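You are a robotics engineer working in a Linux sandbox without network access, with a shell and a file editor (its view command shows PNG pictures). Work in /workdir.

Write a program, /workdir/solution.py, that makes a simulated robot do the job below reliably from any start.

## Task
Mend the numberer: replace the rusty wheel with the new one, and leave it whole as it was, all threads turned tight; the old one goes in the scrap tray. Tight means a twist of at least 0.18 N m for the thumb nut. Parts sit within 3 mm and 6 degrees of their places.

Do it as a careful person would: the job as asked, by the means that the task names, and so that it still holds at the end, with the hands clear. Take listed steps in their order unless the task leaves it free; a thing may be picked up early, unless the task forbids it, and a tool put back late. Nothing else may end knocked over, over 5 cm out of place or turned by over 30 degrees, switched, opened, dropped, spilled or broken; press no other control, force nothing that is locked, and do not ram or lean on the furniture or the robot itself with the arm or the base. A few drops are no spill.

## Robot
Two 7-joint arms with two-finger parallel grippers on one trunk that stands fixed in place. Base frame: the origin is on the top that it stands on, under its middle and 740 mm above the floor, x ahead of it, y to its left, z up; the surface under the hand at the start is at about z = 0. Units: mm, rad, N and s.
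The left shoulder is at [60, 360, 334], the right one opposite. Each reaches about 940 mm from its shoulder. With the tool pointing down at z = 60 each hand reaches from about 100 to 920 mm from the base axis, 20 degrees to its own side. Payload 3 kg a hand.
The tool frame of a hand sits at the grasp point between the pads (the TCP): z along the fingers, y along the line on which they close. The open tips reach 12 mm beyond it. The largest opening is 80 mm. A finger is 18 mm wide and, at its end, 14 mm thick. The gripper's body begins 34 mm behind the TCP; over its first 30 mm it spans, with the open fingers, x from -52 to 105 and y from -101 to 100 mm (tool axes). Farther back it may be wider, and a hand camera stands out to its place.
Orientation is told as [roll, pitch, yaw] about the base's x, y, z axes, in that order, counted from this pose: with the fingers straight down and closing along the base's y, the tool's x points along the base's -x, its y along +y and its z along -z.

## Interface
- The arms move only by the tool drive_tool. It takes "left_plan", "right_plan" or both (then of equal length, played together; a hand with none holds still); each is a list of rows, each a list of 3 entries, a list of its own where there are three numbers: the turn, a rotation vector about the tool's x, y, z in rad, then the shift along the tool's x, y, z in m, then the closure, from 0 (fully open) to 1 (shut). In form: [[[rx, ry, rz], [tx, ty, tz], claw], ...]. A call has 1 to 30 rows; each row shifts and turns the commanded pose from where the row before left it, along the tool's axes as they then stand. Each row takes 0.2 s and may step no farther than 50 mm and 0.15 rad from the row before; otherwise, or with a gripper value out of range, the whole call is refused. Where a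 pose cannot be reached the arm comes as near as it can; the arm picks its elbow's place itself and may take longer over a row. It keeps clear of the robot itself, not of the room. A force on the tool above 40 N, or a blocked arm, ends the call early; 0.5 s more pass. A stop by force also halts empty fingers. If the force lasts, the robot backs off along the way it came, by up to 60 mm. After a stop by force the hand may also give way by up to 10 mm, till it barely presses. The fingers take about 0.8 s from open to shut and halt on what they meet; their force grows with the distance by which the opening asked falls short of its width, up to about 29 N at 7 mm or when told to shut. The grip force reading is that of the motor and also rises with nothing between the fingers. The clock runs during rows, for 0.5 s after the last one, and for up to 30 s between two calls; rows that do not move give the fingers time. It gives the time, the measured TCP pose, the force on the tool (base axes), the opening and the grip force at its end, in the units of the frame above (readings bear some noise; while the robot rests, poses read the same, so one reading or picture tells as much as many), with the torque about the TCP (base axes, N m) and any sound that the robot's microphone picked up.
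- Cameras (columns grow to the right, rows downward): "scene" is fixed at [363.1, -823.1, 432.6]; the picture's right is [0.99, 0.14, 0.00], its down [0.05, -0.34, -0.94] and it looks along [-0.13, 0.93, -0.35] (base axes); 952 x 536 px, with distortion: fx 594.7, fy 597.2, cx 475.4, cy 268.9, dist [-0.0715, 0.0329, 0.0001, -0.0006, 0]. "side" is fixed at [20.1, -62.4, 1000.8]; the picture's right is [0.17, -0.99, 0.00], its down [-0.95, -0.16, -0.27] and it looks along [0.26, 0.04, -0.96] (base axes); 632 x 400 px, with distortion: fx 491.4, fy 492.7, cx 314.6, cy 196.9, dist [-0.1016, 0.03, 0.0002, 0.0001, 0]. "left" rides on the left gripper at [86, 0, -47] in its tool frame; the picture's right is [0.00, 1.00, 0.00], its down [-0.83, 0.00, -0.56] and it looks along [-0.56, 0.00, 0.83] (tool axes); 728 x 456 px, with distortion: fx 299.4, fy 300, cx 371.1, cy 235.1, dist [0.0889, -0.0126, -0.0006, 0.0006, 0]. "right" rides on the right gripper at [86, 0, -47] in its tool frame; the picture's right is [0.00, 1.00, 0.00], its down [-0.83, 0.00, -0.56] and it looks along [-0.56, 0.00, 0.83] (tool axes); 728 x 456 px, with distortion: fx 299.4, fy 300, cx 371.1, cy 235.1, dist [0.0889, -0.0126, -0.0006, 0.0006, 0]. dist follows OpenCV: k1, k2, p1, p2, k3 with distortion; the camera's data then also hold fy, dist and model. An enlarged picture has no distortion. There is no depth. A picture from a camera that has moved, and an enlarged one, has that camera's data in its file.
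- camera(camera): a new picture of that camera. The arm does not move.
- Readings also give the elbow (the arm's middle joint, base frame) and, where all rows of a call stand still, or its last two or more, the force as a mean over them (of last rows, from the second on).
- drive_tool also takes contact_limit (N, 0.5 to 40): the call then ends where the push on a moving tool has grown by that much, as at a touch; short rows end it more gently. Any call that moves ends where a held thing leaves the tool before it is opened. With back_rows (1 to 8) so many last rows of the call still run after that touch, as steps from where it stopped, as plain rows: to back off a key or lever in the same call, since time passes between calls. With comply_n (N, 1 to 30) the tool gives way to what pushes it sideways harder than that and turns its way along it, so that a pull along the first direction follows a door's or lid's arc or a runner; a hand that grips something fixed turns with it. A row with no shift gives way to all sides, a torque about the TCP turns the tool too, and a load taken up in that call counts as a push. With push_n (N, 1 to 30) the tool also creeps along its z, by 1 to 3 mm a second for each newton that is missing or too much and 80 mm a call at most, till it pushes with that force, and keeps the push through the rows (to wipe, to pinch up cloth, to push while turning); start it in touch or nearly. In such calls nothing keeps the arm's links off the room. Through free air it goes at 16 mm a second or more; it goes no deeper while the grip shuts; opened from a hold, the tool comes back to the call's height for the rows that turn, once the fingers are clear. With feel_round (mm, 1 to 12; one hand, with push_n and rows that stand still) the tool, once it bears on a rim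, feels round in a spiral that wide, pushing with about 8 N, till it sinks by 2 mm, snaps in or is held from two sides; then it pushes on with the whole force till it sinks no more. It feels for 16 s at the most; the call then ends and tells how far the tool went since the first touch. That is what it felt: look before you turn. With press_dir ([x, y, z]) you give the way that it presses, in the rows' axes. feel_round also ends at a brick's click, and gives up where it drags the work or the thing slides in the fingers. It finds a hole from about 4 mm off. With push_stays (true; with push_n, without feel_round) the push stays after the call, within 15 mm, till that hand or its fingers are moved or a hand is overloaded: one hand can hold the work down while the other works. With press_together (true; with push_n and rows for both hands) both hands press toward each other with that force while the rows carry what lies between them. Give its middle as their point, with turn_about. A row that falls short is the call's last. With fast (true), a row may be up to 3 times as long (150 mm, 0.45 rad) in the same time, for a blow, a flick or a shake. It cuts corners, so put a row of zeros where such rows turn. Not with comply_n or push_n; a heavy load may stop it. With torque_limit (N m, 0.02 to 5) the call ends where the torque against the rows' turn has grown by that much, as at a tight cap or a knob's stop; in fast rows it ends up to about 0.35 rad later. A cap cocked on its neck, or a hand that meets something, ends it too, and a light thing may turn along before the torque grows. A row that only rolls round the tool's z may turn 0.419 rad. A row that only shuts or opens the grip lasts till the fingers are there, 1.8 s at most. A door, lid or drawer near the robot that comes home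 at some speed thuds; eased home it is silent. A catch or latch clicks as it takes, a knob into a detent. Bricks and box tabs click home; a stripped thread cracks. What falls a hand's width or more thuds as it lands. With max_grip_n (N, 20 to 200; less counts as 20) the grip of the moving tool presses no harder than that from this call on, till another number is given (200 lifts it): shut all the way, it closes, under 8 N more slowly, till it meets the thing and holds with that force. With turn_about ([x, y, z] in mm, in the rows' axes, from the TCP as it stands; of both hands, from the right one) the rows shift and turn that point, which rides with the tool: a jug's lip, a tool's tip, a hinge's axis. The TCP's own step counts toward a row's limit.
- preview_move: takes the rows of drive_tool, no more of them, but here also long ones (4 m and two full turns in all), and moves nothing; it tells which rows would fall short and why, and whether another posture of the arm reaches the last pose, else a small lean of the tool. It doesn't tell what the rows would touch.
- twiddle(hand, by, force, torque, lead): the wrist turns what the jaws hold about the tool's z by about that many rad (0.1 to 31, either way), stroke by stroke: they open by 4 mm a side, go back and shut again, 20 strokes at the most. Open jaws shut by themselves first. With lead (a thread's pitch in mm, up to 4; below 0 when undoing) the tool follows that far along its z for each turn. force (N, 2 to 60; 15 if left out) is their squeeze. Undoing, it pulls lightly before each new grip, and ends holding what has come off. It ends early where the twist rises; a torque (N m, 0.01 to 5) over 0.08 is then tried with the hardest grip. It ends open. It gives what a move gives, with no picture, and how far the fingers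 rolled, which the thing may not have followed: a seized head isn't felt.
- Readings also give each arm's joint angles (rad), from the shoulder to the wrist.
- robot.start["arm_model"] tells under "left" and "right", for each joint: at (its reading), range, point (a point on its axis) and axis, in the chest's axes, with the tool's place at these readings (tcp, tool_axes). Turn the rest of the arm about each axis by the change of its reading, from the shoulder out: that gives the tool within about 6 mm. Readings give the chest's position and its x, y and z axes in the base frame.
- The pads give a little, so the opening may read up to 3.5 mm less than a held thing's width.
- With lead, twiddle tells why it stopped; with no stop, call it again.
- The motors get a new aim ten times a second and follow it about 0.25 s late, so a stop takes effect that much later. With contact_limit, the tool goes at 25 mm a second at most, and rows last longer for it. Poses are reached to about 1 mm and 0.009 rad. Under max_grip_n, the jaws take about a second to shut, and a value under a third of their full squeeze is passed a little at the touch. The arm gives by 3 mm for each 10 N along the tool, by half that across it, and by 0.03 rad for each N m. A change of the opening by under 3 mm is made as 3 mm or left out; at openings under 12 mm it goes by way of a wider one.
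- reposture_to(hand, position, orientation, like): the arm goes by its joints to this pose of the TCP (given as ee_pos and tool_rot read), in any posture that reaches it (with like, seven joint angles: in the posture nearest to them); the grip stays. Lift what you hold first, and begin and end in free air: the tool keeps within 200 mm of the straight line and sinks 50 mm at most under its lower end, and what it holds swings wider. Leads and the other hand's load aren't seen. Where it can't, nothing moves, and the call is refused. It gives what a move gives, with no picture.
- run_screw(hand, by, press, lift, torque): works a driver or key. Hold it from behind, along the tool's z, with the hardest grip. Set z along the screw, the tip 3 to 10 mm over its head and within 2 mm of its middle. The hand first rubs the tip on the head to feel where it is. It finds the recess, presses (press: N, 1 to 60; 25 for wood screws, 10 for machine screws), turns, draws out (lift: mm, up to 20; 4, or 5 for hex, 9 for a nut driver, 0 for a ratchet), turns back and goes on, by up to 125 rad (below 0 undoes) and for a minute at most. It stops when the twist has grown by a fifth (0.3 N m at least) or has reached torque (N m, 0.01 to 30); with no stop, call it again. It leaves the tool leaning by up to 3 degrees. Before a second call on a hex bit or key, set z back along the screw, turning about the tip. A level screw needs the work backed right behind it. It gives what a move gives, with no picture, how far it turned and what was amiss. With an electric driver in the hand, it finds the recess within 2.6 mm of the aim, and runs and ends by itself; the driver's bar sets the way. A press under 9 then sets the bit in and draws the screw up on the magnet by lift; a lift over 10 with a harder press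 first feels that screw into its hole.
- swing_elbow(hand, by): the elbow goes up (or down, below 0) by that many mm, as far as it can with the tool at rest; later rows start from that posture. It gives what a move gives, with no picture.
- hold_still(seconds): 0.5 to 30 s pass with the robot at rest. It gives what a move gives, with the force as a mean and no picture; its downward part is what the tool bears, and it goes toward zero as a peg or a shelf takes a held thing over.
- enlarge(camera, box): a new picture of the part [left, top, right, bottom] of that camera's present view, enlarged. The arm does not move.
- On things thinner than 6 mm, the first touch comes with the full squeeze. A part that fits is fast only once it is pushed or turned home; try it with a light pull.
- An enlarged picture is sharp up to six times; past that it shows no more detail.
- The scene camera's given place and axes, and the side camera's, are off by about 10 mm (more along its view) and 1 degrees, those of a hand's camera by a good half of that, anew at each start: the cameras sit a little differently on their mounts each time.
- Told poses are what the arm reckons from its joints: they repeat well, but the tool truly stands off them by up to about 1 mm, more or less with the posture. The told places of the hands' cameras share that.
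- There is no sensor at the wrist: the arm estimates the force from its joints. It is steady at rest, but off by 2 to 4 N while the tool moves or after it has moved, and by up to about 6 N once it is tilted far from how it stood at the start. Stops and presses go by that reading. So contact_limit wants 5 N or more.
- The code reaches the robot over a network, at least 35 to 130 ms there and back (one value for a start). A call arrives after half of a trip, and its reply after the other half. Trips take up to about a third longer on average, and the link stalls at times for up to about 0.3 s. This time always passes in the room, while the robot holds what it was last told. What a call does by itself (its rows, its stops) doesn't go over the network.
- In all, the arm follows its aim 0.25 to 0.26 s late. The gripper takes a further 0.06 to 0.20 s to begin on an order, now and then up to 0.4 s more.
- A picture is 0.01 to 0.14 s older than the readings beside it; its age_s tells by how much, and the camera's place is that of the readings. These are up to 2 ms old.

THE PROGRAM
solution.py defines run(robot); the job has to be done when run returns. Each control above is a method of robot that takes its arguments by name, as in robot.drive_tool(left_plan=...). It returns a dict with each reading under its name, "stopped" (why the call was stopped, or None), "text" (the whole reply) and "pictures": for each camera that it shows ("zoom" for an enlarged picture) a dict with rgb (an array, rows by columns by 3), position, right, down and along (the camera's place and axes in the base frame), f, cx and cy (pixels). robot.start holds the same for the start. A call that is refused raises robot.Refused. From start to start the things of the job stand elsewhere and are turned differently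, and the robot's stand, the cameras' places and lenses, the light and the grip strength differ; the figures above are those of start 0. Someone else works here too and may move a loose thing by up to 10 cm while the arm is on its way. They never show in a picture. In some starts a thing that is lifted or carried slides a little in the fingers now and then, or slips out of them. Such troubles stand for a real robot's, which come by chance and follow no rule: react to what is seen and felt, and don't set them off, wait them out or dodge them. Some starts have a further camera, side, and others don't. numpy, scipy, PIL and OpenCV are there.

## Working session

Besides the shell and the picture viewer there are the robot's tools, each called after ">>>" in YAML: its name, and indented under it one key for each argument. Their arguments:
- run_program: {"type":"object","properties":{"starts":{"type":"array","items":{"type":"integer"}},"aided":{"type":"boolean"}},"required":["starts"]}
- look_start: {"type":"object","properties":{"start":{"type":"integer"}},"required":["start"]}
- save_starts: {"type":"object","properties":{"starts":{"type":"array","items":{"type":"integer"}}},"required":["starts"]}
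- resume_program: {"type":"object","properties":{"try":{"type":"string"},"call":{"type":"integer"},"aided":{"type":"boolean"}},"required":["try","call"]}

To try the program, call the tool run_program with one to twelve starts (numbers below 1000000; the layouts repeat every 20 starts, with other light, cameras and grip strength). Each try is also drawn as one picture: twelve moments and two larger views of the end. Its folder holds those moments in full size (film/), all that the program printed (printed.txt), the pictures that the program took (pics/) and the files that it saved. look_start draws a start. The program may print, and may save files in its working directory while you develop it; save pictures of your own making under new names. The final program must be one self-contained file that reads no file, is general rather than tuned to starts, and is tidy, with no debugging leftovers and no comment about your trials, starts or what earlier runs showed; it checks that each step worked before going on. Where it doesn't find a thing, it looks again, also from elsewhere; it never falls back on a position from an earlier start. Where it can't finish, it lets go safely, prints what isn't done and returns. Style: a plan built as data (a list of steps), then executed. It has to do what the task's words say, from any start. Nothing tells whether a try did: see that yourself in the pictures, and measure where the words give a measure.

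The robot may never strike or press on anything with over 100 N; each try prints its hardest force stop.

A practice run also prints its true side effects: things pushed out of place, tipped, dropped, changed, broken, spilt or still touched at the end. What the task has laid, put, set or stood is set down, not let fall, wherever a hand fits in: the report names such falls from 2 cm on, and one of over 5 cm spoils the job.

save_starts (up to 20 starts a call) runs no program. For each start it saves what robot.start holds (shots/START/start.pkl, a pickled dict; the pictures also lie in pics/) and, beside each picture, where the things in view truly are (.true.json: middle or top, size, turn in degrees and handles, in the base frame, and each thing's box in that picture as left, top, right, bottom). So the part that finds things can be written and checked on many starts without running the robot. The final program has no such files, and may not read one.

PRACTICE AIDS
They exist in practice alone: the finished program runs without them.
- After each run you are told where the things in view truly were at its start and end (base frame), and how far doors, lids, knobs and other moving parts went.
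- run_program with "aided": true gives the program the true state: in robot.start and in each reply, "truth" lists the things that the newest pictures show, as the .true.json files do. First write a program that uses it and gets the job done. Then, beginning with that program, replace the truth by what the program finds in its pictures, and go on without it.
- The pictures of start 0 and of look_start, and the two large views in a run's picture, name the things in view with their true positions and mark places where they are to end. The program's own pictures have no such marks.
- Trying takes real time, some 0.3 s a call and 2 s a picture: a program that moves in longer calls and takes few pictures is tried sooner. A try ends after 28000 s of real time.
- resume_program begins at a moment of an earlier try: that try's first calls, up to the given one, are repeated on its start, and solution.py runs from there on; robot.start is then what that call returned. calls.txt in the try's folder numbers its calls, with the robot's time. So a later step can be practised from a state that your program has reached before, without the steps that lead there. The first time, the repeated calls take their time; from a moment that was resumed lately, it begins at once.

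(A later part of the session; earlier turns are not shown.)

```bash
cd /workdir; sed -n 1,330p dev/src/e_job.py
```

```text
# ---------------------------------------------------------------- finding a way

HANDOVER = pose(365, 20, 280, roll=-math.pi / 2, lean=-0.9)     # of the left hand
RESTS = {"left": pose(480, 280, 540), "right": pose(360, -450, 550)}


class Mover(Hand):
    """A hand that finds its way through the room."""

    def __init__(self, robot, side, room):
        super().__init__(robot, side)
        outward = 1 if side == "left" else -1
        self.room = room
        self.mid_yaw = -1.7 * outward                # the middle of the wrist's range
        self.neutral = pose(350, 0, 330, lean=0.3, yaw=-0.8 * outward)
        self.rest = RESTS[side]
        self.other_hand = carry(RESTS["right" if side == "left" else "left"], [(0, 0, 60), (0, 0, 160), (0, 0, 260)])
        self.other_shoulder = self.arm.points[0] * [1, -1, 1] + [(0, 70, 0), (0, -70, 0), (0, 0, -100), (0, 0, -200)]

    def at(self, place, grip):
        """The hand's pose for a grip, or any other pose, that is given in the frame of a place."""
        return chain(place, grip, self.mid_yaw)

    def in_reach(self, way, margin=0.0):
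        """Whether the arm can take all the poses, clear of the room and of the other arm."""
        for p in way:
            joints = self.arm.posture(p, margin)
            if joints is None or any((np.abs(p - bar) < [35, 35, 35, 0.3, 0.3, 0.3]).all() for bar in self.barred):
                return False
            forearm = np.linspace(*self.arm.links(joints)[0][3:5], 7)
            if (self.room.clearance(forearm).min() < 80
                    or np.linalg.norm(self.other_shoulder - forearm[-1], axis=1).min() < 195
                    or np.linalg.norm(self.other_hand - carry(p, (0, 0, 240)), axis=1).min() < 185):
                return False
        return True

    def route(self, goal, need):
        """The poses of a level way from above or below the hand to above or below the goal, or None."""
        start, body = self.aim, hand_points(self.width, self.load)

        def room(*corners):
            return self.room.room_along(between(corners[0], corners, 15, 0.12), body)

        if not self.in_reach([goal], 0.08) or room(goal) < need:
            return None
        margins = [min(14, room(end) - 2) for end in (start, goal)]
        heights = sorted({start[2], goal[2], 70, 110, 150, 200, 260, 330, 400},
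                         key=lambda z: (round(abs(z - start[2]) + abs(z - goal[2])), z if self.load else -z))
        for z in (z for z in heights if z >= min(start[2], goal[2])):
            a, b = at_height(start, z), at_height(goal, z)
            if (room(start, a) > margins[0] and room(b, goal) > margins[1]
                    and (z == start[2] or self.in_reach(between(start, [a], 60, 1)))
                    and self.in_reach(between(b, [goal], 60, 1))):
                for corners in ([b], [np.r_[at_height(self.neutral, z)[:5], (a[5] + b[5]) / 2], b]):
                    way = between(a, corners, 80, 0.4)
                    if room(a, *corners) > np.clip(margins[1], 9, 14) and self.in_reach(way):
                        return [a, *way]
        return None

    def climb(self, goal):
        """Go straight up or down; high above the table joint by joint, lest the elbow swing out."""
        first, last = max(self.aim[2], 200), max(goal[2], 200)
        if abs(last - first) > 60:
            self.move(at_height(self.aim, first))
            self.glide(at_height(goal, last))
        self.move(goal)

    def visits(self, goals, need=20):
        """Go to each of the goals that can be reached, and that leave the hand that much room."""
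        for goal in goals:
            way = self.route(goal, need)
            if way is not None:
                self.climb(way[0])
                for p in way[1:]:
                    self.reposture(p)
                self.climb(goal)
                yield goal

    def travel(self, *goals, need=2):
        """Go to the first of the goals that can be reached."""
        if next(self.visits(goals, need), None) is None:
            self.barred.clear()
            raise Setback("there is no clear way for the hand")

    def look_down_at(self, place):
        """Go to where the camera is above that place, and the fingers are beside it."""
        lean = max(0.55, inverse(self.load.held)[4] if self.load else 0)
        stands = itertools.product((130, 100, 72), (170, 240), (-1.5, -1.9, -1.1, -2.3, -0.7, -0.3, -2.7, 0.1))
        self.travel(*(self.at(pose(*place[:2], yaw=yaw), pose(x, 0, z, lean=lean)) for x, z, yaw in stands), need=25)

    def retire(self):
        """Go out of the other hand's way; from the handover, open and draw back first."""
        if np.linalg.norm(self.aim[:3] - HANDOVER[:3]) < 45:
            self.jaws(WHEEL.opening)
            self.move(chain(self.aim, pose(z=50), self.aim[5]), step=12)
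        if tilt(self.aim) > 1:
            self.glide(self.rest)
        elif apart(self.aim, self.rest) > 5:
            self.travel(self.rest)

    def best_grip(self, part, place, grips, need, lift=140):
        """The roomiest of the grips in which the arm can lift the part from that place, or None."""
        body, options = hand_points(part.kind.opening), []
        for grip in grips:
            way = [raised(self.at(place, grip), dz) for dz in (0, 10, 25, 50, 90, 140)]
            room = self.room.room_along(way, body, [part], place[2])
            if room > need and self.in_reach([way[0], raised(way[0], lift)], 0.15):
                options.append((3 * abs(way[0][5] - self.mid_yaw) + 12 * abs(grip[4]) - 3 * min(room, 15), grip))
        return min(options, key=lambda option: option[0])[1] if options else None

    def close_on(self, part, grip):
        self.move(self.at(chain(part.pose, pose(z=35)), grip), step=20)
        if self.touch(self.at(part.pose, grip), 8) > 2.5:
            raise Blocked(f"the fingers met something above the {part.name}")
        if abs(self.jaws(0) - part.kind.width) > 2:
            raise Setback(f"the fingers did not close on the {part.name}")
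        part.held = inverse(grip)
        part.held[[0, 2]] = chain(inverse(self.pose), part.pose)[[0, 2]]
        part.state, self.load = "held", part

    def unload(self):
        """Count the held part as lost until it has been seen again."""
        part, self.load = self.load, None
        part.pose, part.state = chain(self.pose, part.held), "lost"

    def let_go(self, opening):
        self.unload()
        self.jaws(opening)
        self.move(raised(self.aim, 35), step=12)

    def set_down(self, place, doubt):
        """Lay the held part on the table, which it may meet sooner than expected by doubt (mm)."""
        goal = self.at(place, inverse(self.load.held))
        self.travel(raised(goal, 45))
        self.move(raised(goal, doubt + 14), step=15)
        if self.lower(goal[2] - 4, 6) > goal[2] + doubt:
            raise Blocked(f"something lies under the {self.load.name}")
        self.let_go(self.load.kind.opening)


# ---------------------------------------------------------------- the job

TIGHT = 0.3                          # N m asked of the wrist, well over the 0.18 needed
LOOKOUTS = [pose(400, 70, 400, lean=0.4), pose(400, -70, 400, lean=0.4),
            pose(340, -200, 400, lean=0.55), pose(480, -60, 400, lean=0.6),
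            pose(480, 90, 400, lean=0.6), pose(340, 180, 400, lean=0.55), pose(250, 0, 400, lean=0.5)]
ROUND_THE_NUMBERER = [pose(z=240, lean=0.6), pose(z=145), pose(-45, 0, 130, lean=-0.2),
                      pose(0, 45, 130, lean=-0.2, yaw=-1.57), pose(z=145, yaw=-1.57), pose(z=145, yaw=-3.14),
                      pose(z=200, lean=0.3, yaw=-3.6), pose(z=150, lean=LEAN, yaw=-2.2)]
PARKING = np.array([(x, y, 5.0) for x in range(160, 600, 25) for y in range(-350, 401, 25)])


class Job:
    """The steps of the job. Each goes on from the state that it finds, so it can be tried again."""

    def __init__(self, robot):
        self.wheels = [Part(f"wheel {k + 1}", WHEEL, pose(z=STACK_FOOT + k * WHEEL_HEIGHT, yaw=math.pi))
                       for k in range(WHEEL_COUNT)]
        self.bridge = Part("bridge", BRIDGE, pose(z=BRIDGE_SEAT))
        self.nut = Part("thumb nut", NUT, pose(z=NUT_SEAT))
        self.spare = Part("new wheel", WHEEL, None, "lost")
        self.room = Room([*self.wheels, self.bridge, self.nut, self.spare])
        self.hand, self.helper = Mover(robot, "left", self.room), Mover(robot, "right", self.room)
        self.eyes = Eyes(self.hand, self.room)
        self.overview = None
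        self.retakes = 0
        self.setbacks = (Setback, robot.Refused, ValueError, cv2.error)      # the last two: a useless picture

    # ---- taking and leaving

    def free_place(self, holder):
        """Where to lay a held part: with room round it, and so that a good grip can take it again."""
        room, part = self.room, holder.load
        kind, now = part.kind, inverse(part.held)
        gaps = room.clearance(PARKING) - apart(kind.high, kind.middle)
        costs = [apart(point, room.numberer) - 0.8 * min(gap, 80)
                 - 2 * min(apart(point, self.helper.arm.points[0]), 330)
                 + 3 * max(point[1] - 100, 0) * (holder is self.helper) for point, gap in zip(PARKING, gaps)]
        options = sorted((cost + 25 * abs(turn), gap, *point[:2], turn)
                         for point, gap, cost in zip(PARKING, gaps, costs) for turn in FLAT * np.arange(-4, 6))
        for then, (least_gap, need) in itertools.product((part.good_grips, kind.grips), ((35, 15), (10, 6))):
            for _, _, x, y, turn in (option for option in options if option[1] > least_gap):
                place = chain(pose(x, y, yaw=room.home(part)[5] + turn), pose(-kind.middle[0]))
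                if (holder.best_grip(part, place, [now], need) is not None
                        and self.hand.best_grip(part, place, then, need) is not None
                        and holder.route(raised(holder.at(place, now), 45), 2) is not None):
                    return place
        raise GiveUp("there is no free place on the table")

    def confirm(self, part, place):
        seen = self.eyes.sight(part, place, 10)
        if seen is None:
            part.state = "lost"
            raise Setback(f"the {part.name} is not where it was")
        part.pose, part.state = seen, "loose"

    def way_out(self, part):
        """Where shut fingers, on top of a tipped or hemmed-in part, begin and end dragging it into the open."""
        hand, kind = self.hand, part.kind
        outline, body = np.vstack([solid.points for solid in part.shape]), hand_points(0)
        heights, axis = carry(part.pose, outline)[:, 2], matrix(part.pose)[:, 2]
        middle = pose(*carry(part.pose, kind.middle)[:2], heights.min(), yaw=part.pose[5])
        flat, excess = chain(middle, pose(-kind.middle[0])), max(np.ptp(heights) - kind.high[2], 0)

        def room(way, points=body, floor=kind.high[2] - 0.5):
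            return self.room.room_along(way, points, [part], flat[2] + floor)

        hemmed = min(room([flat], outline, 0), 4) - 1
        touches = [hand.at(middle, grip(k * TURN / 12, lean, z=kind.high[2] + excess - 1))
                   for lean in LEANS for k in range(12)]
        touches = [p for p in touches
                   if room([p, raised(p, 25), raised(p, 60)]) > 3 and hand.in_reach([p, raised(p, 60)], 0.1)]
        ways = sorted(polygon(1, 16), key=lambda way: -abs(way @ axis[:2]))      # across its axis, it would roll
        for need, length, way in itertools.product((8, 3), (15, 30, 45, 60, 100), ways):
            shift = pose(*length * way)
            if length > excess and room(between(flat, [flat + shift], 8, 1), outline, 0) > hemmed:
                drags = ((p, raised(p + shift, -excess)) for p in touches)
                drag = next(((a, b) for a, b in drags
                             if room(between(a, [b], 8, 1)) > 3 and hand.in_reach([b], 0.1)), None)
                if drag is not None and hand.best_grip(part, flat + shift, kind.grips, need, 50) is not None:
                    return drag
        return None

    def drag(self, part, start, end):
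        hand = self.hand
        hand.jaws(0)
        hand.travel(raised(start, 40))
        hand.move(raised(start, 15))
        hand.lower(end[2] - 4)
        part.state = "lost"
        hand.press(between(hand.aim, [hand.aim, at_height(end, hand.aim[2])], 5, 1))
        hand.rise(start[2] + 50)
        self.locate(part)

    def choose_grip(self, part, need):
        """A grip on a loose part with that much room round it, a good one if possible; or None."""
        choices = (self.hand.best_grip(part, part.pose, grips, need, lift)
                   for grips, lift in ((part.good_grips, 140), (part.kind.grips, 140), (part.kind.grips, 50)))
        return next((choice for choice in choices if choice is not None), None) if is_level(part.pose) else None

    def pick(self, part):
        """Pick up a loose part, if need be after dragging it clear."""
        hand = self.hand
        for _ in range(3):
            chosen = self.choose_grip(part, 3)
            way = self.way_out(part) if chosen is None else None
            if way is None:
                break
            self.drag(part, *way)
        chosen = self.choose_grip(part, -3) if chosen is None else chosen
        if chosen is None:
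            part.state = "lost"
            raise Setback(f"there is no room to take the {part.name}")
        hand.jaws(part.kind.opening)
        hand.travel(raised(hand.at(part.pose, chosen), 35), need=-3)
        self.confirm(part, part.pose)
        if not is_level(part.pose):
            raise Setback(f"the {part.name} lies tipped")
        hand.close_on(part, chosen)
        hand.move(raised(hand.aim, 40), step=12)

    def lift_off(self, part):
        hand, grip = self.hand, part.kind.seat_grips[0]
        hover = at_height(hand.at(part.pose, grip), 150)
        hand.jaws(part.kind.opening)
        hand.travel(hover)
        hand.close_on(part, grip)
        if part.kind is NUT:
            part.state, hand.load = "askew", None
            if "come off" not in self.twirl(-31, lead=-PITCH):
                raise Setback("the thumb nut has not come off")
            part.state, hand.load, hand.opening = "held", part, 0
            hand.move(raised(hand.aim, 15), step=5)
            self.unwind(hover)
        else:
            hand.move(raised(hand.aim, STUD_TIP + 4 - part.pose[2]), step=8)
            hand.move(raised(hand.aim, 22))

    def twirl(self, by, **options):
        """Turn the nut until the wrist tells of a stop."""
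        stops = (self.hand.twiddle(by=by, force=20, **options) for _ in range(6))
        return next((stop for stop in stops if stop), "")

    def unwind(self, goal):
        """After turning the nut, lift the hand and bring the arm back to the goal's posture."""
        self.hand.move(at_height(self.hand.aim, 200))
        self.hand.reposture(at_height(goal, 200))

    def take(self, part):
        if part.state in ("seated", "askew"):
            self.lift_off(part)
        elif part.state == "loose":
            self.pick(part)

    def park(self, part):
        doubt = 6 if self.eyes.in_hand(part) else 26
        place = self.free_place(self.hand)
        self.hand.set_down(place, doubt)
        self.confirm(part, place)

    def turn_over(self, part):
        """Pass the held part to the right hand, which takes it from below and lays it down."""
        hand, helper, kind = self.hand, self.helper, part.kind
        hand.travel(HANDOVER)
        self.eyes.in_hand(part)
        grip, across = kind.grips[0], inverse(part.held)[5] + (math.pi / 2 if kind is NUT else 2 * FLAT)
        part.pose = chain(chain(hand.pose, part.held), pose(z=kind.high[2], roll=math.pi, yaw=across + grip[5]))
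        helper.jaws(kind.opening)
        helper.travel(helper.at(chain(part.pose, pose(z=60)), grip))
        helper.close_on(part, grip)
        part.overturned, hand.load = False, None
        part.held = chain(pose(lean=-0.5), part.held)    # to be laid down tipped, or the arm would be too cramped
        self.relieve_helper()
        self.locate(part)

    def relieve_helper(self):
        """Have the right hand lay down what it holds and go out of the way."""
        if self.helper.load:
            self.hand.retire()
            self.helper.set_down(self.free_place(self.helper), 20)
        self.helper.retire()

    def note_on_spindle(self, part, seen):
        """Record a part that has been seen on the spindle, at home or not."""
        home = self.room.home(part)
        turn = {WHEEL: wrap(seen[5] - home[5], FLAT), BRIDGE: wrap(seen[5] - home[5]), NUT: 0.0}[part.kind]
        if abs(seen[2] - home[2]) < 2.5 and abs(turn) < 0.1 and not part.unread:
            part.state, part.pose = "seated", home
        else:
            part.state, part.pose = "askew", np.r_[seen[:3], 0, 0, home[5] + turn]
```

```bash
cd /workdir; sed -n 331,606p dev/src/e_job.py; cat runs/044_start112/printed.txt; cat runs/044_start110/printed.txt
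```

```text
    def slip_on(self, part, seat):
        """Lower the held part over the spindle to its seat, feeling for the way where it rests."""
        hand = self.hand
        goal = hand.at(seat, inverse(part.held))
        tip = raised(goal, STUD_TIP - seat[2])
        hand.reposture(raised(tip, 24))
        hand.move(raised(tip, 5), step=10)
        play = 1.6 if part.kind is NUT else 6
        for _ in range(6):
            if hand.lower(goal[2] - 2, 8) < goal[2] + play or hand.feel(3) < goal[2] + play:
                return hand.pose[2] > goal[2] - 1.8 or hand.lower(goal[2] - 6, 8) > goal[2] - 5
            if apart(hand.aim, goal) > 4:
                hand.move(raised(hand.aim, 3), at_height(goal, hand.aim[2] + 3), step=4)
        return False

    # ---- the steps

    def clear_view(self):
        for hand, goal in ((self.helper, self.helper.rest), (self.hand, LOOKOUTS[0])):
            hand.move(at_height(hand.aim, 410))
            hand.reposture(hand.aim)
            hand.glide(goal)

    def survey(self):
        room, views = self.room, []
        for _ in self.hand.visits(LOOKOUTS):
            room.place_numberer(None)
            views.append(self.eyes.view())
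            if room.leaflet is None and len(views) > 1:
                self.overview = views[-2:]
                room.leaflet = self.eyes.find_leaflet(*self.overview)
            if room.leaflet is not None or len(views) > 3:
                place = self.eyes.find_numberer(views[-1])
                if place is not None:
                    room.place_numberer(place)
                    return
        raise Setback("the numberer is not in sight")

    def inspect(self):
        room, hand, eyes = self.room, self.hand, self.eyes
        if room.numberer is None:
            self.survey()
        views = [eyes.view(carry(room.numberer, (20, 0, 75)), 66)
                 for _ in hand.visits([hand.at(room.numberer, p) for p in ROUND_THE_NUMBERER])]
        place = eyes.calibrate(views) if len(views) > 4 else None
        if place is None:
            self.survey()
            raise Setback("the numberer could not be measured")
        room.place_numberer(place)
        room.leaflet = eyes.find_leaflet(*self.overview) or room.leaflet
        if not eyes.read_stack(views, self.wheels):
            raise Setback("the wheels could not be told apart")
        room.place_numberer(place)
        self.spare.seat = next(wheel.seat for wheel in self.wheels if wheel.rusty)

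    def locate(self, part):
        """Find a lost part again, on the spindle or wherever else it lies."""
        if part.state != "lost":
            return
        room, hand, eyes = self.room, self.hand, self.eyes
        part.unread = part.kind is WHEEL and not part.rusty
        if part.pose is not None and part.pose[2] > STACK_FOOT - 5:
            hand.travel(hand.at(room.numberer, pose(z=165, lean=0.5, yaw=-0.6)))
            seen = eyes.on_spindle(part)
            if seen is not None:
                return self.note_on_spindle(part, seen)
        if not hand.load:
            hand.jaws(80)
        for _ in hand.visits(sorted(LOOKOUTS, key=lambda p: apart(p, hand.aim))):
            view = eyes.view()
            tray = eyes.find_tray(view)
            room.tray = room.tray if tray is None else tray
            seen = eyes.search(part, view) if room.tray is not None else None
            if seen is not None:
                part.pose, part.state = seen, "loose"
                return
        raise Setback(f"the {part.name} is not in sight")

    def lay_aside(self, part):
        self.locate(part)
        if part.state != "loose":
            self.take(part)
            self.park(part)

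    def in_tray(self, part):
        x, y, z = carry(inverse(self.room.tray), carry(part.pose, part.kind.middle))
        return part.state == "loose" and abs(x) < 52 and abs(y) < 45 and z < 32

    def sight_tray(self):
        """Look at the tray, and tell whether it stands where it was thought to."""
        before = self.room.tray
        self.hand.look_down_at(before)
        seen = self.eyes.find_tray(self.eyes.view())
        self.room.tray = before if seen is None else seen
        return seen is not None and apart(seen, before) < 8 and abs(wrap(seen[5] - before[5], math.pi)) < 0.12

    def tray_pose(self, part):
        """The hand's pose for standing the held wheel on the tray's floor, tipped a little if it must be."""
        room, body = self.room, hand_points(54)
        rim = carry(part.held, np.c_[polygon(24, 20), np.zeros(20)])
        yaws = sorted(np.arange(-3, 1, 0.25), key=lambda yaw: abs(yaw - self.hand.aim[5]))
        for need, y, x, tip, yaw in itertools.product((12, 7), (0, -12, 12), (0, -22, 22), (0, 0.15, 0.3, -0.25), yaws):
            goal = pose(lean=inverse(part.held)[4] - tip, yaw=yaw)
            points = carry(goal, rim)
            goal[:3] = carry(room.tray, (x, y, TRAY_FLOOR)) - [*points[:, :2].mean(0), points[:, 2].min()]
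            if (room.room_along([raised(goal, dz) for dz in (8, 15, 30, 55)], body) > need
                    and self.hand.in_reach([goal, raised(goal, 60)], 0.2)):
                return goal
        raise Setback("the scrap tray is out of reach")

    def scrap(self, part):
        """Set the wheel down in the tray. If it has fallen in, try twice to take it up and do so after all."""
        self.locate(part)
        self.retakes += self.in_tray(part)
        if not self.in_tray(part) or self.retakes <= 2:
            self.take(part)
            self.lay_in_tray(part)
        part.state = "scrapped"

    def lay_in_tray(self, part):
        hand = self.hand
        if not any(self.sight_tray() for _ in range(4)):
            raise Setback("the scrap tray is not in sight")
        self.eyes.in_hand(part)
        goal = self.tray_pose(part)
        hand.travel(raised(goal, 40))
        if hand.lower(goal[2] - 4, 6) > goal[2] + 6:
            raise Setback("the wheel met the tray's rim")
        hand.let_go(54)
        self.confirm(part, np.r_[part.pose[:2], TRAY_FLOOR, 0, 0, part.pose[5]])
        self.sight_tray()
        if not self.in_tray(part):
            raise Setback("the rusty wheel lies outside the tray")

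    def ready_for_seat(self, part):
        """Whether the part is held the right way round for its seat."""
        now = matrix(inverse(part.held))
        return not part.unread and not part.overturned and any(
            Rotation.from_matrix(now[:3, :3].T @ matrix(grip)[:3, :3]).magnitude() < 0.1
            and np.linalg.norm(now[:3, 3] - grip[:3]) < 5 for grip in part.kind.seat_grips)

    def seat_of(self, part):
        home = self.room.home(part)
        return np.r_[home[:2], THREAD_START, 0, 0, home[5] + part.held[5]] if part.kind is NUT else home

    def fit(self, part):
        hand = self.hand
        self.locate(part)
        if part.state == "seated":
            return
        for _ in range(5):
            self.take(part)
            if part.overturned and tilt(part.held) < 0.1:
                self.turn_over(part)
                continue
            if self.ready_for_seat(part):
                hand.travel(hand.at(at_height(self.seat_of(part), STUD_TIP + 24), inverse(part.held)))
                if self.eyes.in_hand(part) and self.ready_for_seat(part):
                    break
            self.park(part)
        else:
            raise Setback(f"the {part.name} could not be taken the right way round")
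        hover = hand.aim
        if not self.slip_on(part, self.seat_of(part)):
            hand.move(at_height(hand.aim, hover[2]), step=8)
            self.park(part)
            raise Setback(f"the {part.name} did not go onto the spindle")
        if part.kind is NUT:
            part.state, part.pose, hand.load = "lost", self.room.home(part), None
            self.twirl(31, lead=PITCH, torque=0.1)
            hand.jaws(NUT.opening)
            self.unwind(hover)
        else:
            hand.let_go(part.kind.opening)
        hand.move(at_height(hand.aim, 150))
        seen = self.eyes.at_home(part)
        if seen is not None:
            self.note_on_spindle(part, seen)
        if part.state != "seated":
            raise Setback(f"the {part.name} does not sit in its place")

    def tighten(self, nut):
        hand = self.hand
        self.fit(nut)
        goal = hand.at(nut.pose, NUT.seat_grips[0])
        hand.jaws(NUT.opening)
        hand.travel(raised(goal, 35))
        hand.move(raised(goal, 13))
        hand.lower(goal[2])
        stop = self.twirl(4, torque=TIGHT)
        hand.jaws(NUT.opening)
        self.unwind(goal)
        slipped_at = re.search(r"at about ([\d.]+) N m", stop)
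        if "rose to the torque" not in stop and not (slipped_at and float(slipped_at[1]) > 0.22):
            raise Setback("the thumb nut is not tight yet")
        hand.travel(hand.neutral)

    # ---- carrying out a plan

    def back_off(self):
        """After a setback, bring the hands into free air."""
        for hand in (self.hand, self.helper):
            if hand.load and hand.width < hand.load.kind.width - 8:
                hand.unload()
        self.relieve_helper()
        hand = self.hand
        if not hand.load and hand.width < 40:
            hand.jaws(44)
        elif not hand.load and hand.opening < hand.width:
            hand.jaws(hand.width + 12)
        if hand.aim[2] < 180:
            hand.rise(180)

    def take_stock(self):
        """See whether the loose parts still lie where they were left, and find those that do not."""
        for part in self.room.parts:
            if part.state == "loose":
                with contextlib.suppress(Setback):
                    self.hand.look_down_at(part.pose)
                    self.confirm(part, part.pose)
                self.locate(part)

    def attempt(self, step, *parts):
        troubles = []
        while len(troubles) < 12:
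            try:
                if troubles:
                    self.back_off()
                    if isinstance(troubles[-1], Blocked) or len(troubles) % 4 == 0:
                        self.take_stock()
                if len(troubles) > 1:
                    self.hand.travel(at_height(self.hand.neutral, 200), self.hand.neutral)
                return step(*parts)
            except self.setbacks as trouble:
                troubles.append(trouble)
                print(f"Again, as {trouble}.")
        raise GiveUp(troubles[-1])

    def carry_out(self, plan):
        for number, (_, step, *parts) in enumerate(plan):
            try:
                self.attempt(step, *parts)
            except GiveUp as trouble:
                print(f"Not done, as {trouble}:", "; ".join(words for words, *_ in plan[number:]))
                self.stand_down()
                return False
        return True

    def stand_down(self):
        """Put down what the hand holds, and move it clear as far as that is possible."""
        for step in (self.back_off, lambda: self.hand.load and self.park(self.hand.load), self.back_off):
            with contextlib.suppress(GiveUp, *self.setbacks):
                step()


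def preparation(job):
    return [("clear the view", job.clear_view),
            ("find the numberer", job.survey),
            ("measure it and find its rusty wheel", job.inspect),
            ("find the new wheel and the scrap tray, to begin the repair", job.locate, job.spare)]


def repair(job):
    level = next(k for k, wheel in enumerate(job.wheels) if wheel.rusty)
    above = [*job.wheels[level + 1:], job.bridge, job.nut]
    return [*((f"take off the {part.name}", job.lay_aside, part) for part in reversed(above)),
            ("scrap the rusty wheel", job.scrap, job.wheels[level]),
            *((f"put on the {part.name}", job.fit, part) for part in (job.spare, *above)),
            ("tighten the thumb nut", job.tighten, job.nut)]


def run(robot):
    job = Job(robot)
    if job.carry_out(preparation(job)) and job.carry_out(repair(job)):
        print("Done: the numberer is mended and the rusty wheel lies in the scrap tray.")
Again, as the new wheel is not where it was.
Again, as there is no room to take the new wheel.
Again, as there is no room to take the new wheel.
Again, as there is no room to take the new wheel.
Again, as there is no room to take the new wheel.
Again, as there is no room to take the new wheel.
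Again, as the wheel 4 is not where it was.
Again, as there is no room to take the wheel 4.
Again, as there is no room to take the wheel 4.
Again, as there is no room to take the wheel 4.
Again, as there is no room to take the wheel 4.
Again, as there is no room to take the wheel 4.
Again, as there is no room to take the wheel 4.
Again, as there is no room to take the wheel 4.
Again, as there is no room to take the wheel 4.
Again, as there is no room to take the wheel 4.
Again, as there is no room to take the wheel 4.
Again, as there is no room to take the wheel 4.
Not done, as there is no room to take the wheel 4: put on the wheel 4; put on the wheel 5; put on the bridge; put on the thumb nut; tighten the thumb nut
Again, as the scrap tray is not in sight.
Again, as the scrap tray is not in sight.
Again, as the bridge has left the fingers.
Done: the numberer is mended and the rusty wheel lies in the scrap tray.
```

```bash
cd /workdir; ls runs/044_start112 runs/044_start112/film | head -60; ls runs/044_start112/pics | wc -l; cut -c1-200 runs/044_start112/calls.txt | sed -n 1,400p | awk 'NR%1==0' | head -230 | cut -c1-120
```

```text
runs/044_start112:
calls.txt
film
film.png
pics
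printed.txt
solution.py

runs/044_start112/film:
00_0s.png
01_32s.png
02_77s.png
03_291s.png
04_444s.png
05_621s.png
06_962s.png
07_1324s.png
08_1635s.png
09_1912s.png
10_2362s.png
11_2644s.png
844
1 1.3 s drive_tool
2 2.7 s reposture_to
3 3.9 s reposture_to
4 5.7 s reposture_to
5 6.8 s reposture_to
6 7.8 s reposture_to
7 8.8 s reposture_to
8 10.3 s drive_tool
9 11.2 s reposture_to
10 12.2 s reposture_to
11 13.2 s reposture_to
12 14.4 s reposture_to
13 15.3 s reposture_to
14 16.2 s reposture_to
15 16.3 s enlarge
16 17.4 s reposture_to
17 18.7 s reposture_to
18 18.8 s enlarge
19 19.5 s enlarge
20 21.6 s reposture_to
21 22.7 s reposture_to
22 23.7 s reposture_to
23 24.7 s reposture_to
24 25.7 s reposture_to
25 25.8 s enlarge
26 27.1 s reposture_to
27 28.3 s reposture_to
28 29.7 s drive_tool
29 29.8 s enlarge
30 31.4 s reposture_to
31 32.2 s drive_tool
32 32.3 s enlarge
33 33.8 s reposture_to
34 35.5 s reposture_to
35 37.4 s reposture_to
36 39.2 s reposture_to
37 39.3 s enlarge
38 40.2 s drive_tool
39 41.6 s reposture_to
40 41.7 s enlarge
41 43.1 s reposture_to
42 44.5 s reposture_to
43 45.8 s reposture_to
44 47.2 s reposture_to
45 47.3 s enlarge
46 48.4 s drive_tool
47 49.5 s reposture_to
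48 50.6 s reposture_to
49 50.8 s enlarge
50 52.5 s reposture_to
51 53.9 s reposture_to
52 55.1 s reposture_to
53 56.2 s reposture_to
54 57.3 s drive_tool
55 57.4 s enlarge
56 60.8 s drive_tool
57 61.8 s drive_tool
58 62.9 s reposture_to
59 63.9 s reposture_to
60 64.9 s reposture_to
61 66.0 s reposture_to
62 67.2 s reposture_to
63 68.5 s reposture_to
64 69.7 s reposture_to
65 70.9 s reposture_to
66 72.1 s reposture_to
67 72.2 s enlarge
68 73.9 s reposture_to
69 75.0 s reposture_to
70 76.2 s reposture_to
71 76.3 s enlarge
72 77.5 s enlarge
73 79.1 s drive_tool
74 80.5 s reposture_to
75 81.7 s reposture_to
76 82.8 s reposture_to
77 83.9 s reposture_to
78 85.0 s reposture_to
79 86.0 s drive_tool
80 86.8 s drive_tool
81 91.0 s drive_tool
82 92.5 s drive_tool
83 167.2 s twiddle
84 243.4 s twiddle
85 275.3 s twiddle
86 276.5 s drive_tool
87 277.6 s drive_tool
88 279.1 s reposture_to
89 279.2 s enlarge
90 280.6 s drive_tool
91 281.9 s reposture_to
92 283.2 s reposture_to
93 284.4 s drive_tool
94 285.4 s drive_tool
95 288.5 s drive_tool
96 289.7 s drive_tool
97 290.9 s drive_tool
98 291.0 s enlarge
99 295.7 s drive_tool
100 297.2 s drive_tool
101 298.4 s reposture_to
102 299.6 s reposture_to
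103 300.5 s drive_tool
104 304.7 s drive_tool
105 306.1 s drive_tool
106 307.6 s drive_tool
107 308.4 s drive_tool
108 308.5 s enlarge
109 311.1 s drive_tool
110 312.3 s reposture_to
111 313.5 s reposture_to
112 314.7 s reposture_to
113 316.0 s reposture_to
114 317.3 s drive_tool
115 318.3 s drive_tool
116 321.4 s drive_tool
117 322.6 s drive_tool
118 323.9 s drive_tool
119 324.0 s enlarge
120 325.5 s drive_tool
121 326.9 s drive_tool
122 328.4 s reposture_to
123 329.7 s reposture_to
124 330.9 s reposture_to
125 332.1 s reposture_to
126 333.2 s reposture_to
127 334.3 s reposture_to
128 335.4 s drive_tool
129 339.6 s drive_tool
130 341.3 s drive_tool
131 342.9 s drive_tool
132 343.8 s drive_tool
133 343.9 s enlarge
134 345.0 s drive_tool
135 346.1 s reposture_to
136 347.2 s reposture_to
137 348.4 s reposture_to
138 349.8 s drive_tool
139 350.8 s drive_tool
140 353.8 s drive_tool
141 355.1 s drive_tool
142 356.3 s drive_tool
143 356.4 s enlarge
144 357.7 s drive_tool
145 359.2 s drive_tool
146 360.3 s reposture_to
147 361.4 s reposture_to
148 362.6 s reposture_to
149 363.6 s drive_tool
150 367.8 s drive_tool
151 369.2 s drive_tool
152 371.3 s drive_tool
153 372.1 s drive_tool
154 372.2 s enlarge
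155 373.7 s drive_tool
156 374.8 s reposture_to
157 375.9 s reposture_to
158 376.9 s reposture_to
159 378.0 s reposture_to
160 379.3 s drive_tool
161 380.3 s drive_tool
162 383.3 s drive_tool
163 384.5 s drive_tool
164 385.7 s drive_tool
165 385.8 s enlarge
166 387.2 s drive_tool
167 388.7 s drive_tool
168 389.8 s reposture_to
169 391.0 s reposture_to
170 392.1 s reposture_to
171 393.1 s reposture_to
172 394.3 s drive_tool
173 398.6 s drive_tool
174 400.3 s drive_tool
175 402.5 s drive_tool
176 403.4 s drive_tool
177 404.6 s reposture_to
178 405.8 s reposture_to
179 407.0 s reposture_to
180 407.8 s drive_tool
181 407.9 s enlarge
182 408.8 s enlarge
183 410.0 s drive_tool
184 411.1 s reposture_to
185 412.2 s reposture_to
186 413.3 s reposture_to
187 414.3 s reposture_to
188 415.6 s drive_tool
189 420.8 s drive_tool
190 422.1 s drive_tool
191 423.3 s drive_tool
192 423.4 s enlarge
193 429.2 s drive_tool
194 430.3 s reposture_to
195 431.3 s reposture_to
196 432.4 s reposture_to
197 433.5 s reposture_to
198 433.6 s enlarge
199 435.7 s drive_tool
200 437.0 s reposture_to
201 438.1 s reposture_to
202 439.3 s reposture_to
203 440.5 s reposture_to
204 441.7 s reposture_to
205 442.9 s reposture_to
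206 444.3 s reposture_to
207 445.7 s drive_tool
208 445.9 s enlarge
209 451.1 s drive_tool
210 454.3 s drive_tool
211 455.7 s drive_tool
212 456.6 s drive_tool
213 457.6 s reposture_to
214 458.6 s reposture_to
215 459.6 s reposture_to
216 460.6 s reposture_to
217 461.8 s reposture_to
218 462.9 s reposture_to
219 463.1 s enlarge
220 464.2 s enlarge
221 467.5 s reposture_to
222 468.7 s reposture_to
223 470.0 s reposture_to
224 471.0 s reposture_to
225 472.1 s reposture_to
226 473.1 s reposture_to
227 474.1 s drive_tool
228 475.2 s reposture_to
229 476.2 s reposture_to
230 477.3 s reposture_to
```

```bash
cd /workdir; cat dev/mock.py; cat dev/t49.py; cat dev/build.sh; cat dev/sub.py; cat dev/src/z_log.py dev/src/y_drop.py
```

```text
"""Planning only: perfect motion, true places."""
from vlib import *
import collections,io
exec(compile(open('/workdir/dev/src/e_job.py').read(),'e_job','exec'))
LAY=pickle.load(open('lay.pkl','rb')) if os.path.exists('lay.pkl') else None
if LAY is None:
    LAY=[]
    for run in SUR:
        P=pics(run,'survey'); E=FakeEyes(Room(parts())); V=[E.use(p) for p in P]
        sp=[q for p in P for q in tposes(p,'wheel') if q[2]<3]
        LAY.append(dict(leaflet=E.find_leaflet(*V),N=pose(*tposes(P[0],'thumb nut')[0][:2]),tray=ttray(P),spare=sp[0]))
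    pickle.dump(LAY,open('lay.pkl','wb'))
S=pickle.load(open('/workdir/shots/0/start.pkl','rb'))
class Robot:
    start=S
    class Refused(Exception): pass
class MHand(Mover):
    calls=0; w=80.
    def __init__(s,robot,side,room):
        s.aim=pose(*S[side+'_ee_pos']); a=s.aim; super().__init__(robot,side,room); s.aim=a
    pose=property(lambda s:s.aim); width=property(lambda s:s.w)
    def drive(s,way,**k):
        s.aim=way[-1]; W.calls+=1; W.tick(s); s.check_load()
    def reposture(s,goal):
        if s.arm.posture(goal) is None: raise Setback('a pose is out of reach')
        s.drive([goal])
    def touch(s,goal,force): s.drive([goal]); return 0
    def press(s,way,**k):
        p=min(W.true,key=lambda p:apart(carry(W.true[p],p.kind.middle),s.aim)); W.true[p]=W.true[p]+way[-1]-s.aim; W.log.append('drag'); s.drive(way)
    def lower(s,z,force=7):
        s.drive([at_height(s.aim,z+(2 if s.load and z>30 else 4 if s.load else 0))]); return s.aim[2]
    def jaws(s,o):
        s.opening=s.w=o
        if W.carried and s is W.by: W.true[W.carried]=chain(s.aim,W.rel)*([1,1,0,0,0,1] if s.side=="right" else 1); W.carried=None
        if o==0:
            if W.carried: W.true[W.carried]=W.carried.pose; W.over.discard(W.carried); W.log.append('handover')
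            p=min(W.true,key=lambda p:np.linalg.norm(carry(W.true[p],p.kind.middle)-s.aim[:3]))
            if np.linalg.norm(carry(W.true[p],p.kind.middle)-s.aim[:3])>25: return 0
            W.by=s; s.w=p.kind.width; W.carried=p; W.rel=chain(inverse(s.aim),W.true[p])
        return s.w
    def twiddle(s,by,**k):
        if by>0: W.carried=None; W.true[W.job.nut]=W.job.room.home(W.job.nut)
        return 'come off' if by<0 else 'rose to the torque'
class World:
    def __init__(w,job,L,rng,events):
        w.job,w.L,w.rng,w.calls,w.carried,w.events,w.log=job,L,rng,0,None,events,[]
        w.true={p:chain(L['N'],p.seat) for p in job.room.parts if p.seat is not None}; w.true[job.spare]=pose(*L['spare'][:2],yaw=rng.uniform(0,TURN)); w.tray=L['tray']
        w.sights=0; w.over=set(); w.by=None
    def spot(w,part,near,r):
        room=Room([Part('',p.kind,None,'loose',q) for p,q in w.true.items() if p is not part]); room.numberer,room.tray,room.leaflet=w.L['N'],w.tray,w.L['leaflet']
        for _ in range(500):
            a=w.rng.uniform(0,TURN); d=w.rng.uniform(r/3,r); q=pose(near[0]+d*math.cos(a),near[1]+d*math.sin(a),yaw=w.rng.uniform(0,TURN))
            if room.clearance(carry(q,box_points(part.kind.low,part.kind.high))).min()>GAP and np.abs(carry(inverse(w.tray),q[:3])[:2]).max()>60: return q
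        return w.true[part]
    def tick(w,h):
        if w.carried and h.load and h is w.by and h.aim[2]>90 and w.events and w.rng.random()<.02 and (apart(h.aim,w.L['N'])>40):
            w.events-=1; p=w.carried; w.true[p]=w.spot(p,h.aim,60); w.carried=None; h.w=0; p.kind is not BRIDGE and w.rng.random()<.4 and w.over.add(p); w.log.append(('slip',p.name,w.true[p][[0,1,5]].round(1).tolist()))
class MEyes:
    def __init__(s,hand,room): s.hand,s.room=hand,room
    def view(s,*a): return None
    def find_leaflet(s,*a): return W.L['leaflet']
    def find_numberer(s,v): return W.L['N']
    def find_tray(s,v): return W.tray
    def calibrate(s,v): W.views=len(v); return W.L['N']
    def read_stack(s,v,wheels): wheels[2].rusty=True; return True
    def blur(s,part,place):
        q=W.true[part].copy(); part.overturned=part in W.over
        if part.kind is WHEEL: q[5]=place[5]+wrap(q[5]-place[5],FLAT)
        return q
    def sight(s,part,place,radius,spread=None):
        if part.state=='loose' and W.events and W.rng.random()<.15:
            W.events-=1; W.true[part]=W.spot(part,W.true[part],100); W.log.append(('moved',part.name,W.true[part][[0,1,5]].round(1).tolist()))
        return s.blur(part,place) if apart(W.true[part],place)<radius else None
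    def at_home(s,part): return s.sight(part,s.room.home(part),3)
    def on_spindle(s,part): return None
    def search(s,part,v): return s.blur(part,pose())
    def in_hand(s,part):
        if part.unread and not part.overturned and inverse(part.held)[4]<.3: part.held,part.unread=W.rel.copy(),False
        return True
Mover,Eyes=MHand,MEyes
GAP=float(os.environ.get('GAP',15))
def one(k,seed,events,verbose=False):
    global W
    job=Job(Robot); W=World(job,LAY[k],np.random.default_rng(seed*100+k),events); out=io.StringIO(); t=time.time()
    with contextlib.redirect_stdout(sys.stdout if verbose else out): ok=job.carry_out(preparation(job)) and job.carry_out(repair(job))
    bad=[l[:70] for l in out.getvalue().splitlines() if 'has left' not in l and 'not where' not in l]
    good=ok and all(apart(W.true[p],W.L['N'])<1 and abs(wrap(W.true[p][5]-math.pi))<.1 for p in job.wheels[3:]+[job.spare])
    if bad or not good or (os.environ.get('V') and ('drag' in W.log or 'handover' in W.log)) or W.views<7 or verbose: print(k,seed,'OK' if good else 'FAIL',W.calls,W.views,'%.0fs'%(time.time()-t),W.log,dict(collections.Counter(bad)),flush=True)
    return good,W.calls,time.time()-t
if __name__=='__main__':
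    R=np.array([one(k,seed,int(sys.argv[1])) for seed in range(int(sys.argv[2]),int(sys.argv[3])) for k in range(20)]); print('mean',R.mean(0),'max',R.max(0))
from mock import *
import mock,signal
class TO(BaseException): pass
def h(*a): raise TO
signal.signal(signal.SIGALRM,h)
fp=Job.free_place; P=[]
def f(self,holder):
    t=time.time(); r=fp(self,holder)
    if holder is self.helper: P.append((*r[:2].round().astype(int).tolist(),round(time.time()-t)))
    return r
Job.free_place=f
def flip_run(k):
    job=Job(Robot); mock.W=W=World(job,LAY[k],np.random.default_rng(k),0); out=io.StringIO(); t=time.time(); P.clear(); F.clear(); ok=None
    signal.alarm(60)
    try:
      with contextlib.redirect_stdout(out):
        job.carry_out(preparation(job)); plan=repair(job)
        def over(): W.over|={job.nut,job.wheels[3]}
        plan.insert(4,('x',over)); ok=job.carry_out(plan)
    except TO: ok='timeout'
    signal.alarm(0)
    print(k,ok,W.calls,'%.0fs'%(time.time()-t),P,np.abs(F).max(0).round(2),out.getvalue()[:100].replace('\n','|'),flush=True)
d0=MHand.drive; F=[]
def drive(s,way,**kw):
    if s.side=='right' and mock.W.calls>12:
        for p in way:
            j=s.arm.posture(p); F.append((9,0) if j is None else (j[3],s.arm.links(j)[0][3][1]))
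    return d0(s,way,**kw)
MHand.drive=drive
for k in range(int(sys.argv[1]),20,2): flip_run(k)
#!/bin/sh
cd /workdir/dev/src; cat a_core.py b_hand.py c_room.py d_vision.py d_eyes.py e_job.py "$@" > /workdir/solution.py; python -m py_compile /workdir/solution.py && wc -l /workdir/solution.py
def sub(f,*pairs):
    s=open('/workdir/dev/src/'+f).read()
    for a,b in pairs:
        if isinstance(a,tuple):
            i=s.index(a[0]); j=s.index(a[1],i) if a[1] else len(s); s=s[:i]+b+s[j:]
        else:
            assert s.count(a)==1,(f,a,s.count(a)); s=s.replace(a,b)
    open('/workdir/dev/src/'+f,'w').write(s)


# ---- dev logging
import pickle as _pk
np.set_printoptions(precision=2, suppress=True, linewidth=200)
_N = [0]
def dev_keep(tag, pic, hand, truth):
    d = {k: v for k, v in pic.items() if k != "rgb"}
    d.update(png=cv2.imencode(".png", pic["rgb"])[1], tag=tag, hand=hand.pose, width=hand.width, truth=truth, clock=hand.reply["clock"],
             held=None if hand.load is None else hand.load.held)
    _pk.dump(d, open("p%03d.pkl" % _N[0], "wb")); _N[0] += 1
_LOG = open("moves.txt", "w"); _OUT = open("out.txt", "w"); _print = print
def print(*a, **k):
    if "file" in k: return _print(*a, **k)
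    _print(*a, file=_OUT, flush=True); _print("#", *a, file=_LOG, flush=True)
    if str(a[0]).startswith(("GIVE", "SLIP", "SETB", "DONE", "Not", "Done", "Again")): _print(*a)
def _logged(name):
    f = getattr(Hand, name)
    def g(self, *a, **k):
        try: return f(self, *a, **k)
        finally:
            r = self.reply; e = self.pose - self.aim; L = self.load
            tr = [(t["centre"], t["yaw"], t["tilt"]) for t in r.get("truth", []) if L and "centre" in t and np.linalg.norm(np.array(t["centre"]) - self.pose[:3]) < 25]
            print(r["clock"], name + "R" * (self.side == "right"), list(k), self.aim, "err", e[:3], (e[3:] * 1000).round(), "F", r[self.side + "_ft_force"], "w", self.width, "E", np.round(r[self.side + "_elbow"]), "Q", np.array(self.reading("joint angles")), (r["stopped"] or "")[:150],
                  [(k2, v) for k2, v in r.items() if not k2.startswith(("left", "right", "chest", "truth", "text", "pictures", "stop", "clock", "arm_"))] or "", tr or "", file=_LOG, flush=True)
    setattr(Hand, name, g)
for _n in ("drive", "twiddle", "reposture"): _logged(_n)
if "Job" in globals():
    _view = Eyes.view; _TRUTH = [[]]
    def _v(self, point=None, half=0.0):
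        R = self.hand.robot; e = R.enlarge
        class W:
            def __getattr__(s, k): return getattr(R, k)
            def enlarge(s, **k):
                r = e(**k); _TRUTH[0] = r.get("truth", []); return r
        self.hand.robot = W()
        try: v = _view(self, point, half)
        finally: self.hand.robot = R
        import sys; tag = sys._getframe(1).f_code.co_name
        if tag == "close_up": tag = sys._getframe(2).f_code.co_name
        if tag == "sight" and sys._getframe(3).f_code.co_name == "<genexpr>": tag = "search"
        print("   pic", _N[0], tag); dev_keep(tag, {**v.picture, "mount": self.mount}, self.hand, _TRUTH[0]); return v
    Eyes.view = _v
    def _traced(cls, name):
        f = getattr(cls, name)
        def g(self, *a, **k):
            P = [x for x in a if isinstance(x, Part)]
            if cls is Job: print("STEP", name, *[(p.name, p.state, "unread" * p.unread) for p in P], self.hand.reply["clock"])
            h = P[0].held if P else None; r = f(self, *a, **k)
            if name == "in_hand": print("   in_hand", r, (P[0].held - h) * [1, 1, 1, 57, 57, 57], "unread" * P[0].unread)
            elif name == "calibrate": print("   calibrate", r, self.mount)
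            elif name == "fit" and cls is Eyes: print("   fit", r[0], round(r[1], 2), "OVER" * P[0].overturned, "from", a[2][[0, 1, 2, 5]])
            elif cls is Eyes or r is not None: print("   ", name, r if name != "find_leaflet" else r and r[0])
            return r
        setattr(cls, name, g)
    for _n in "survey inspect locate lay_aside scrap fit tighten pick park lift_off drag turn_over slip_on back_off twirl".split(): _traced(Job, _n)
    for _n in "find_leaflet find_numberer find_tray calibrate read_stack fit fit_tipped in_hand".split(): _traced(Eyes, _n)
    _ds = digit_shift
    def digit_shift(flats):
        flats = list(flats); s, w = np.zeros(10), 1e-6
        for k, q, p in flats:
            s += q * np.roll([cv2.matchTemplate(np.sqrt(p.mean(-1)).astype(np.float32), d, cv2.TM_CCOEFF_NORMED).max() for d in DIGITS], -k); w += q
        print("   digits", len(flats), s.argmax(), np.sort(s)[-2:] / w); return _ds(flats)

_lay = Job.lay_in_tray; _once = []
def _drop(self, part):
    if _once: return _lay(self, part)
    _once.append(1); h = self.hand; self.sight_tray()
    g = self.tray_pose(part); k = int(self.hand.reply["clock"] * 10) % 4
    g = raised(g, 90) + pose(*carry(pose(yaw=self.room.tray[5]), [(30, 16, 0), (-30, 16, 0), (0, -18, 0), (-32, -15, 0)][k]))
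    h.travel(g, raised(self.tray_pose(part), 90)); h.unload(); h.jaws(60); raise Setback("emulated drop")
Job.lay_in_tray = _drop
```

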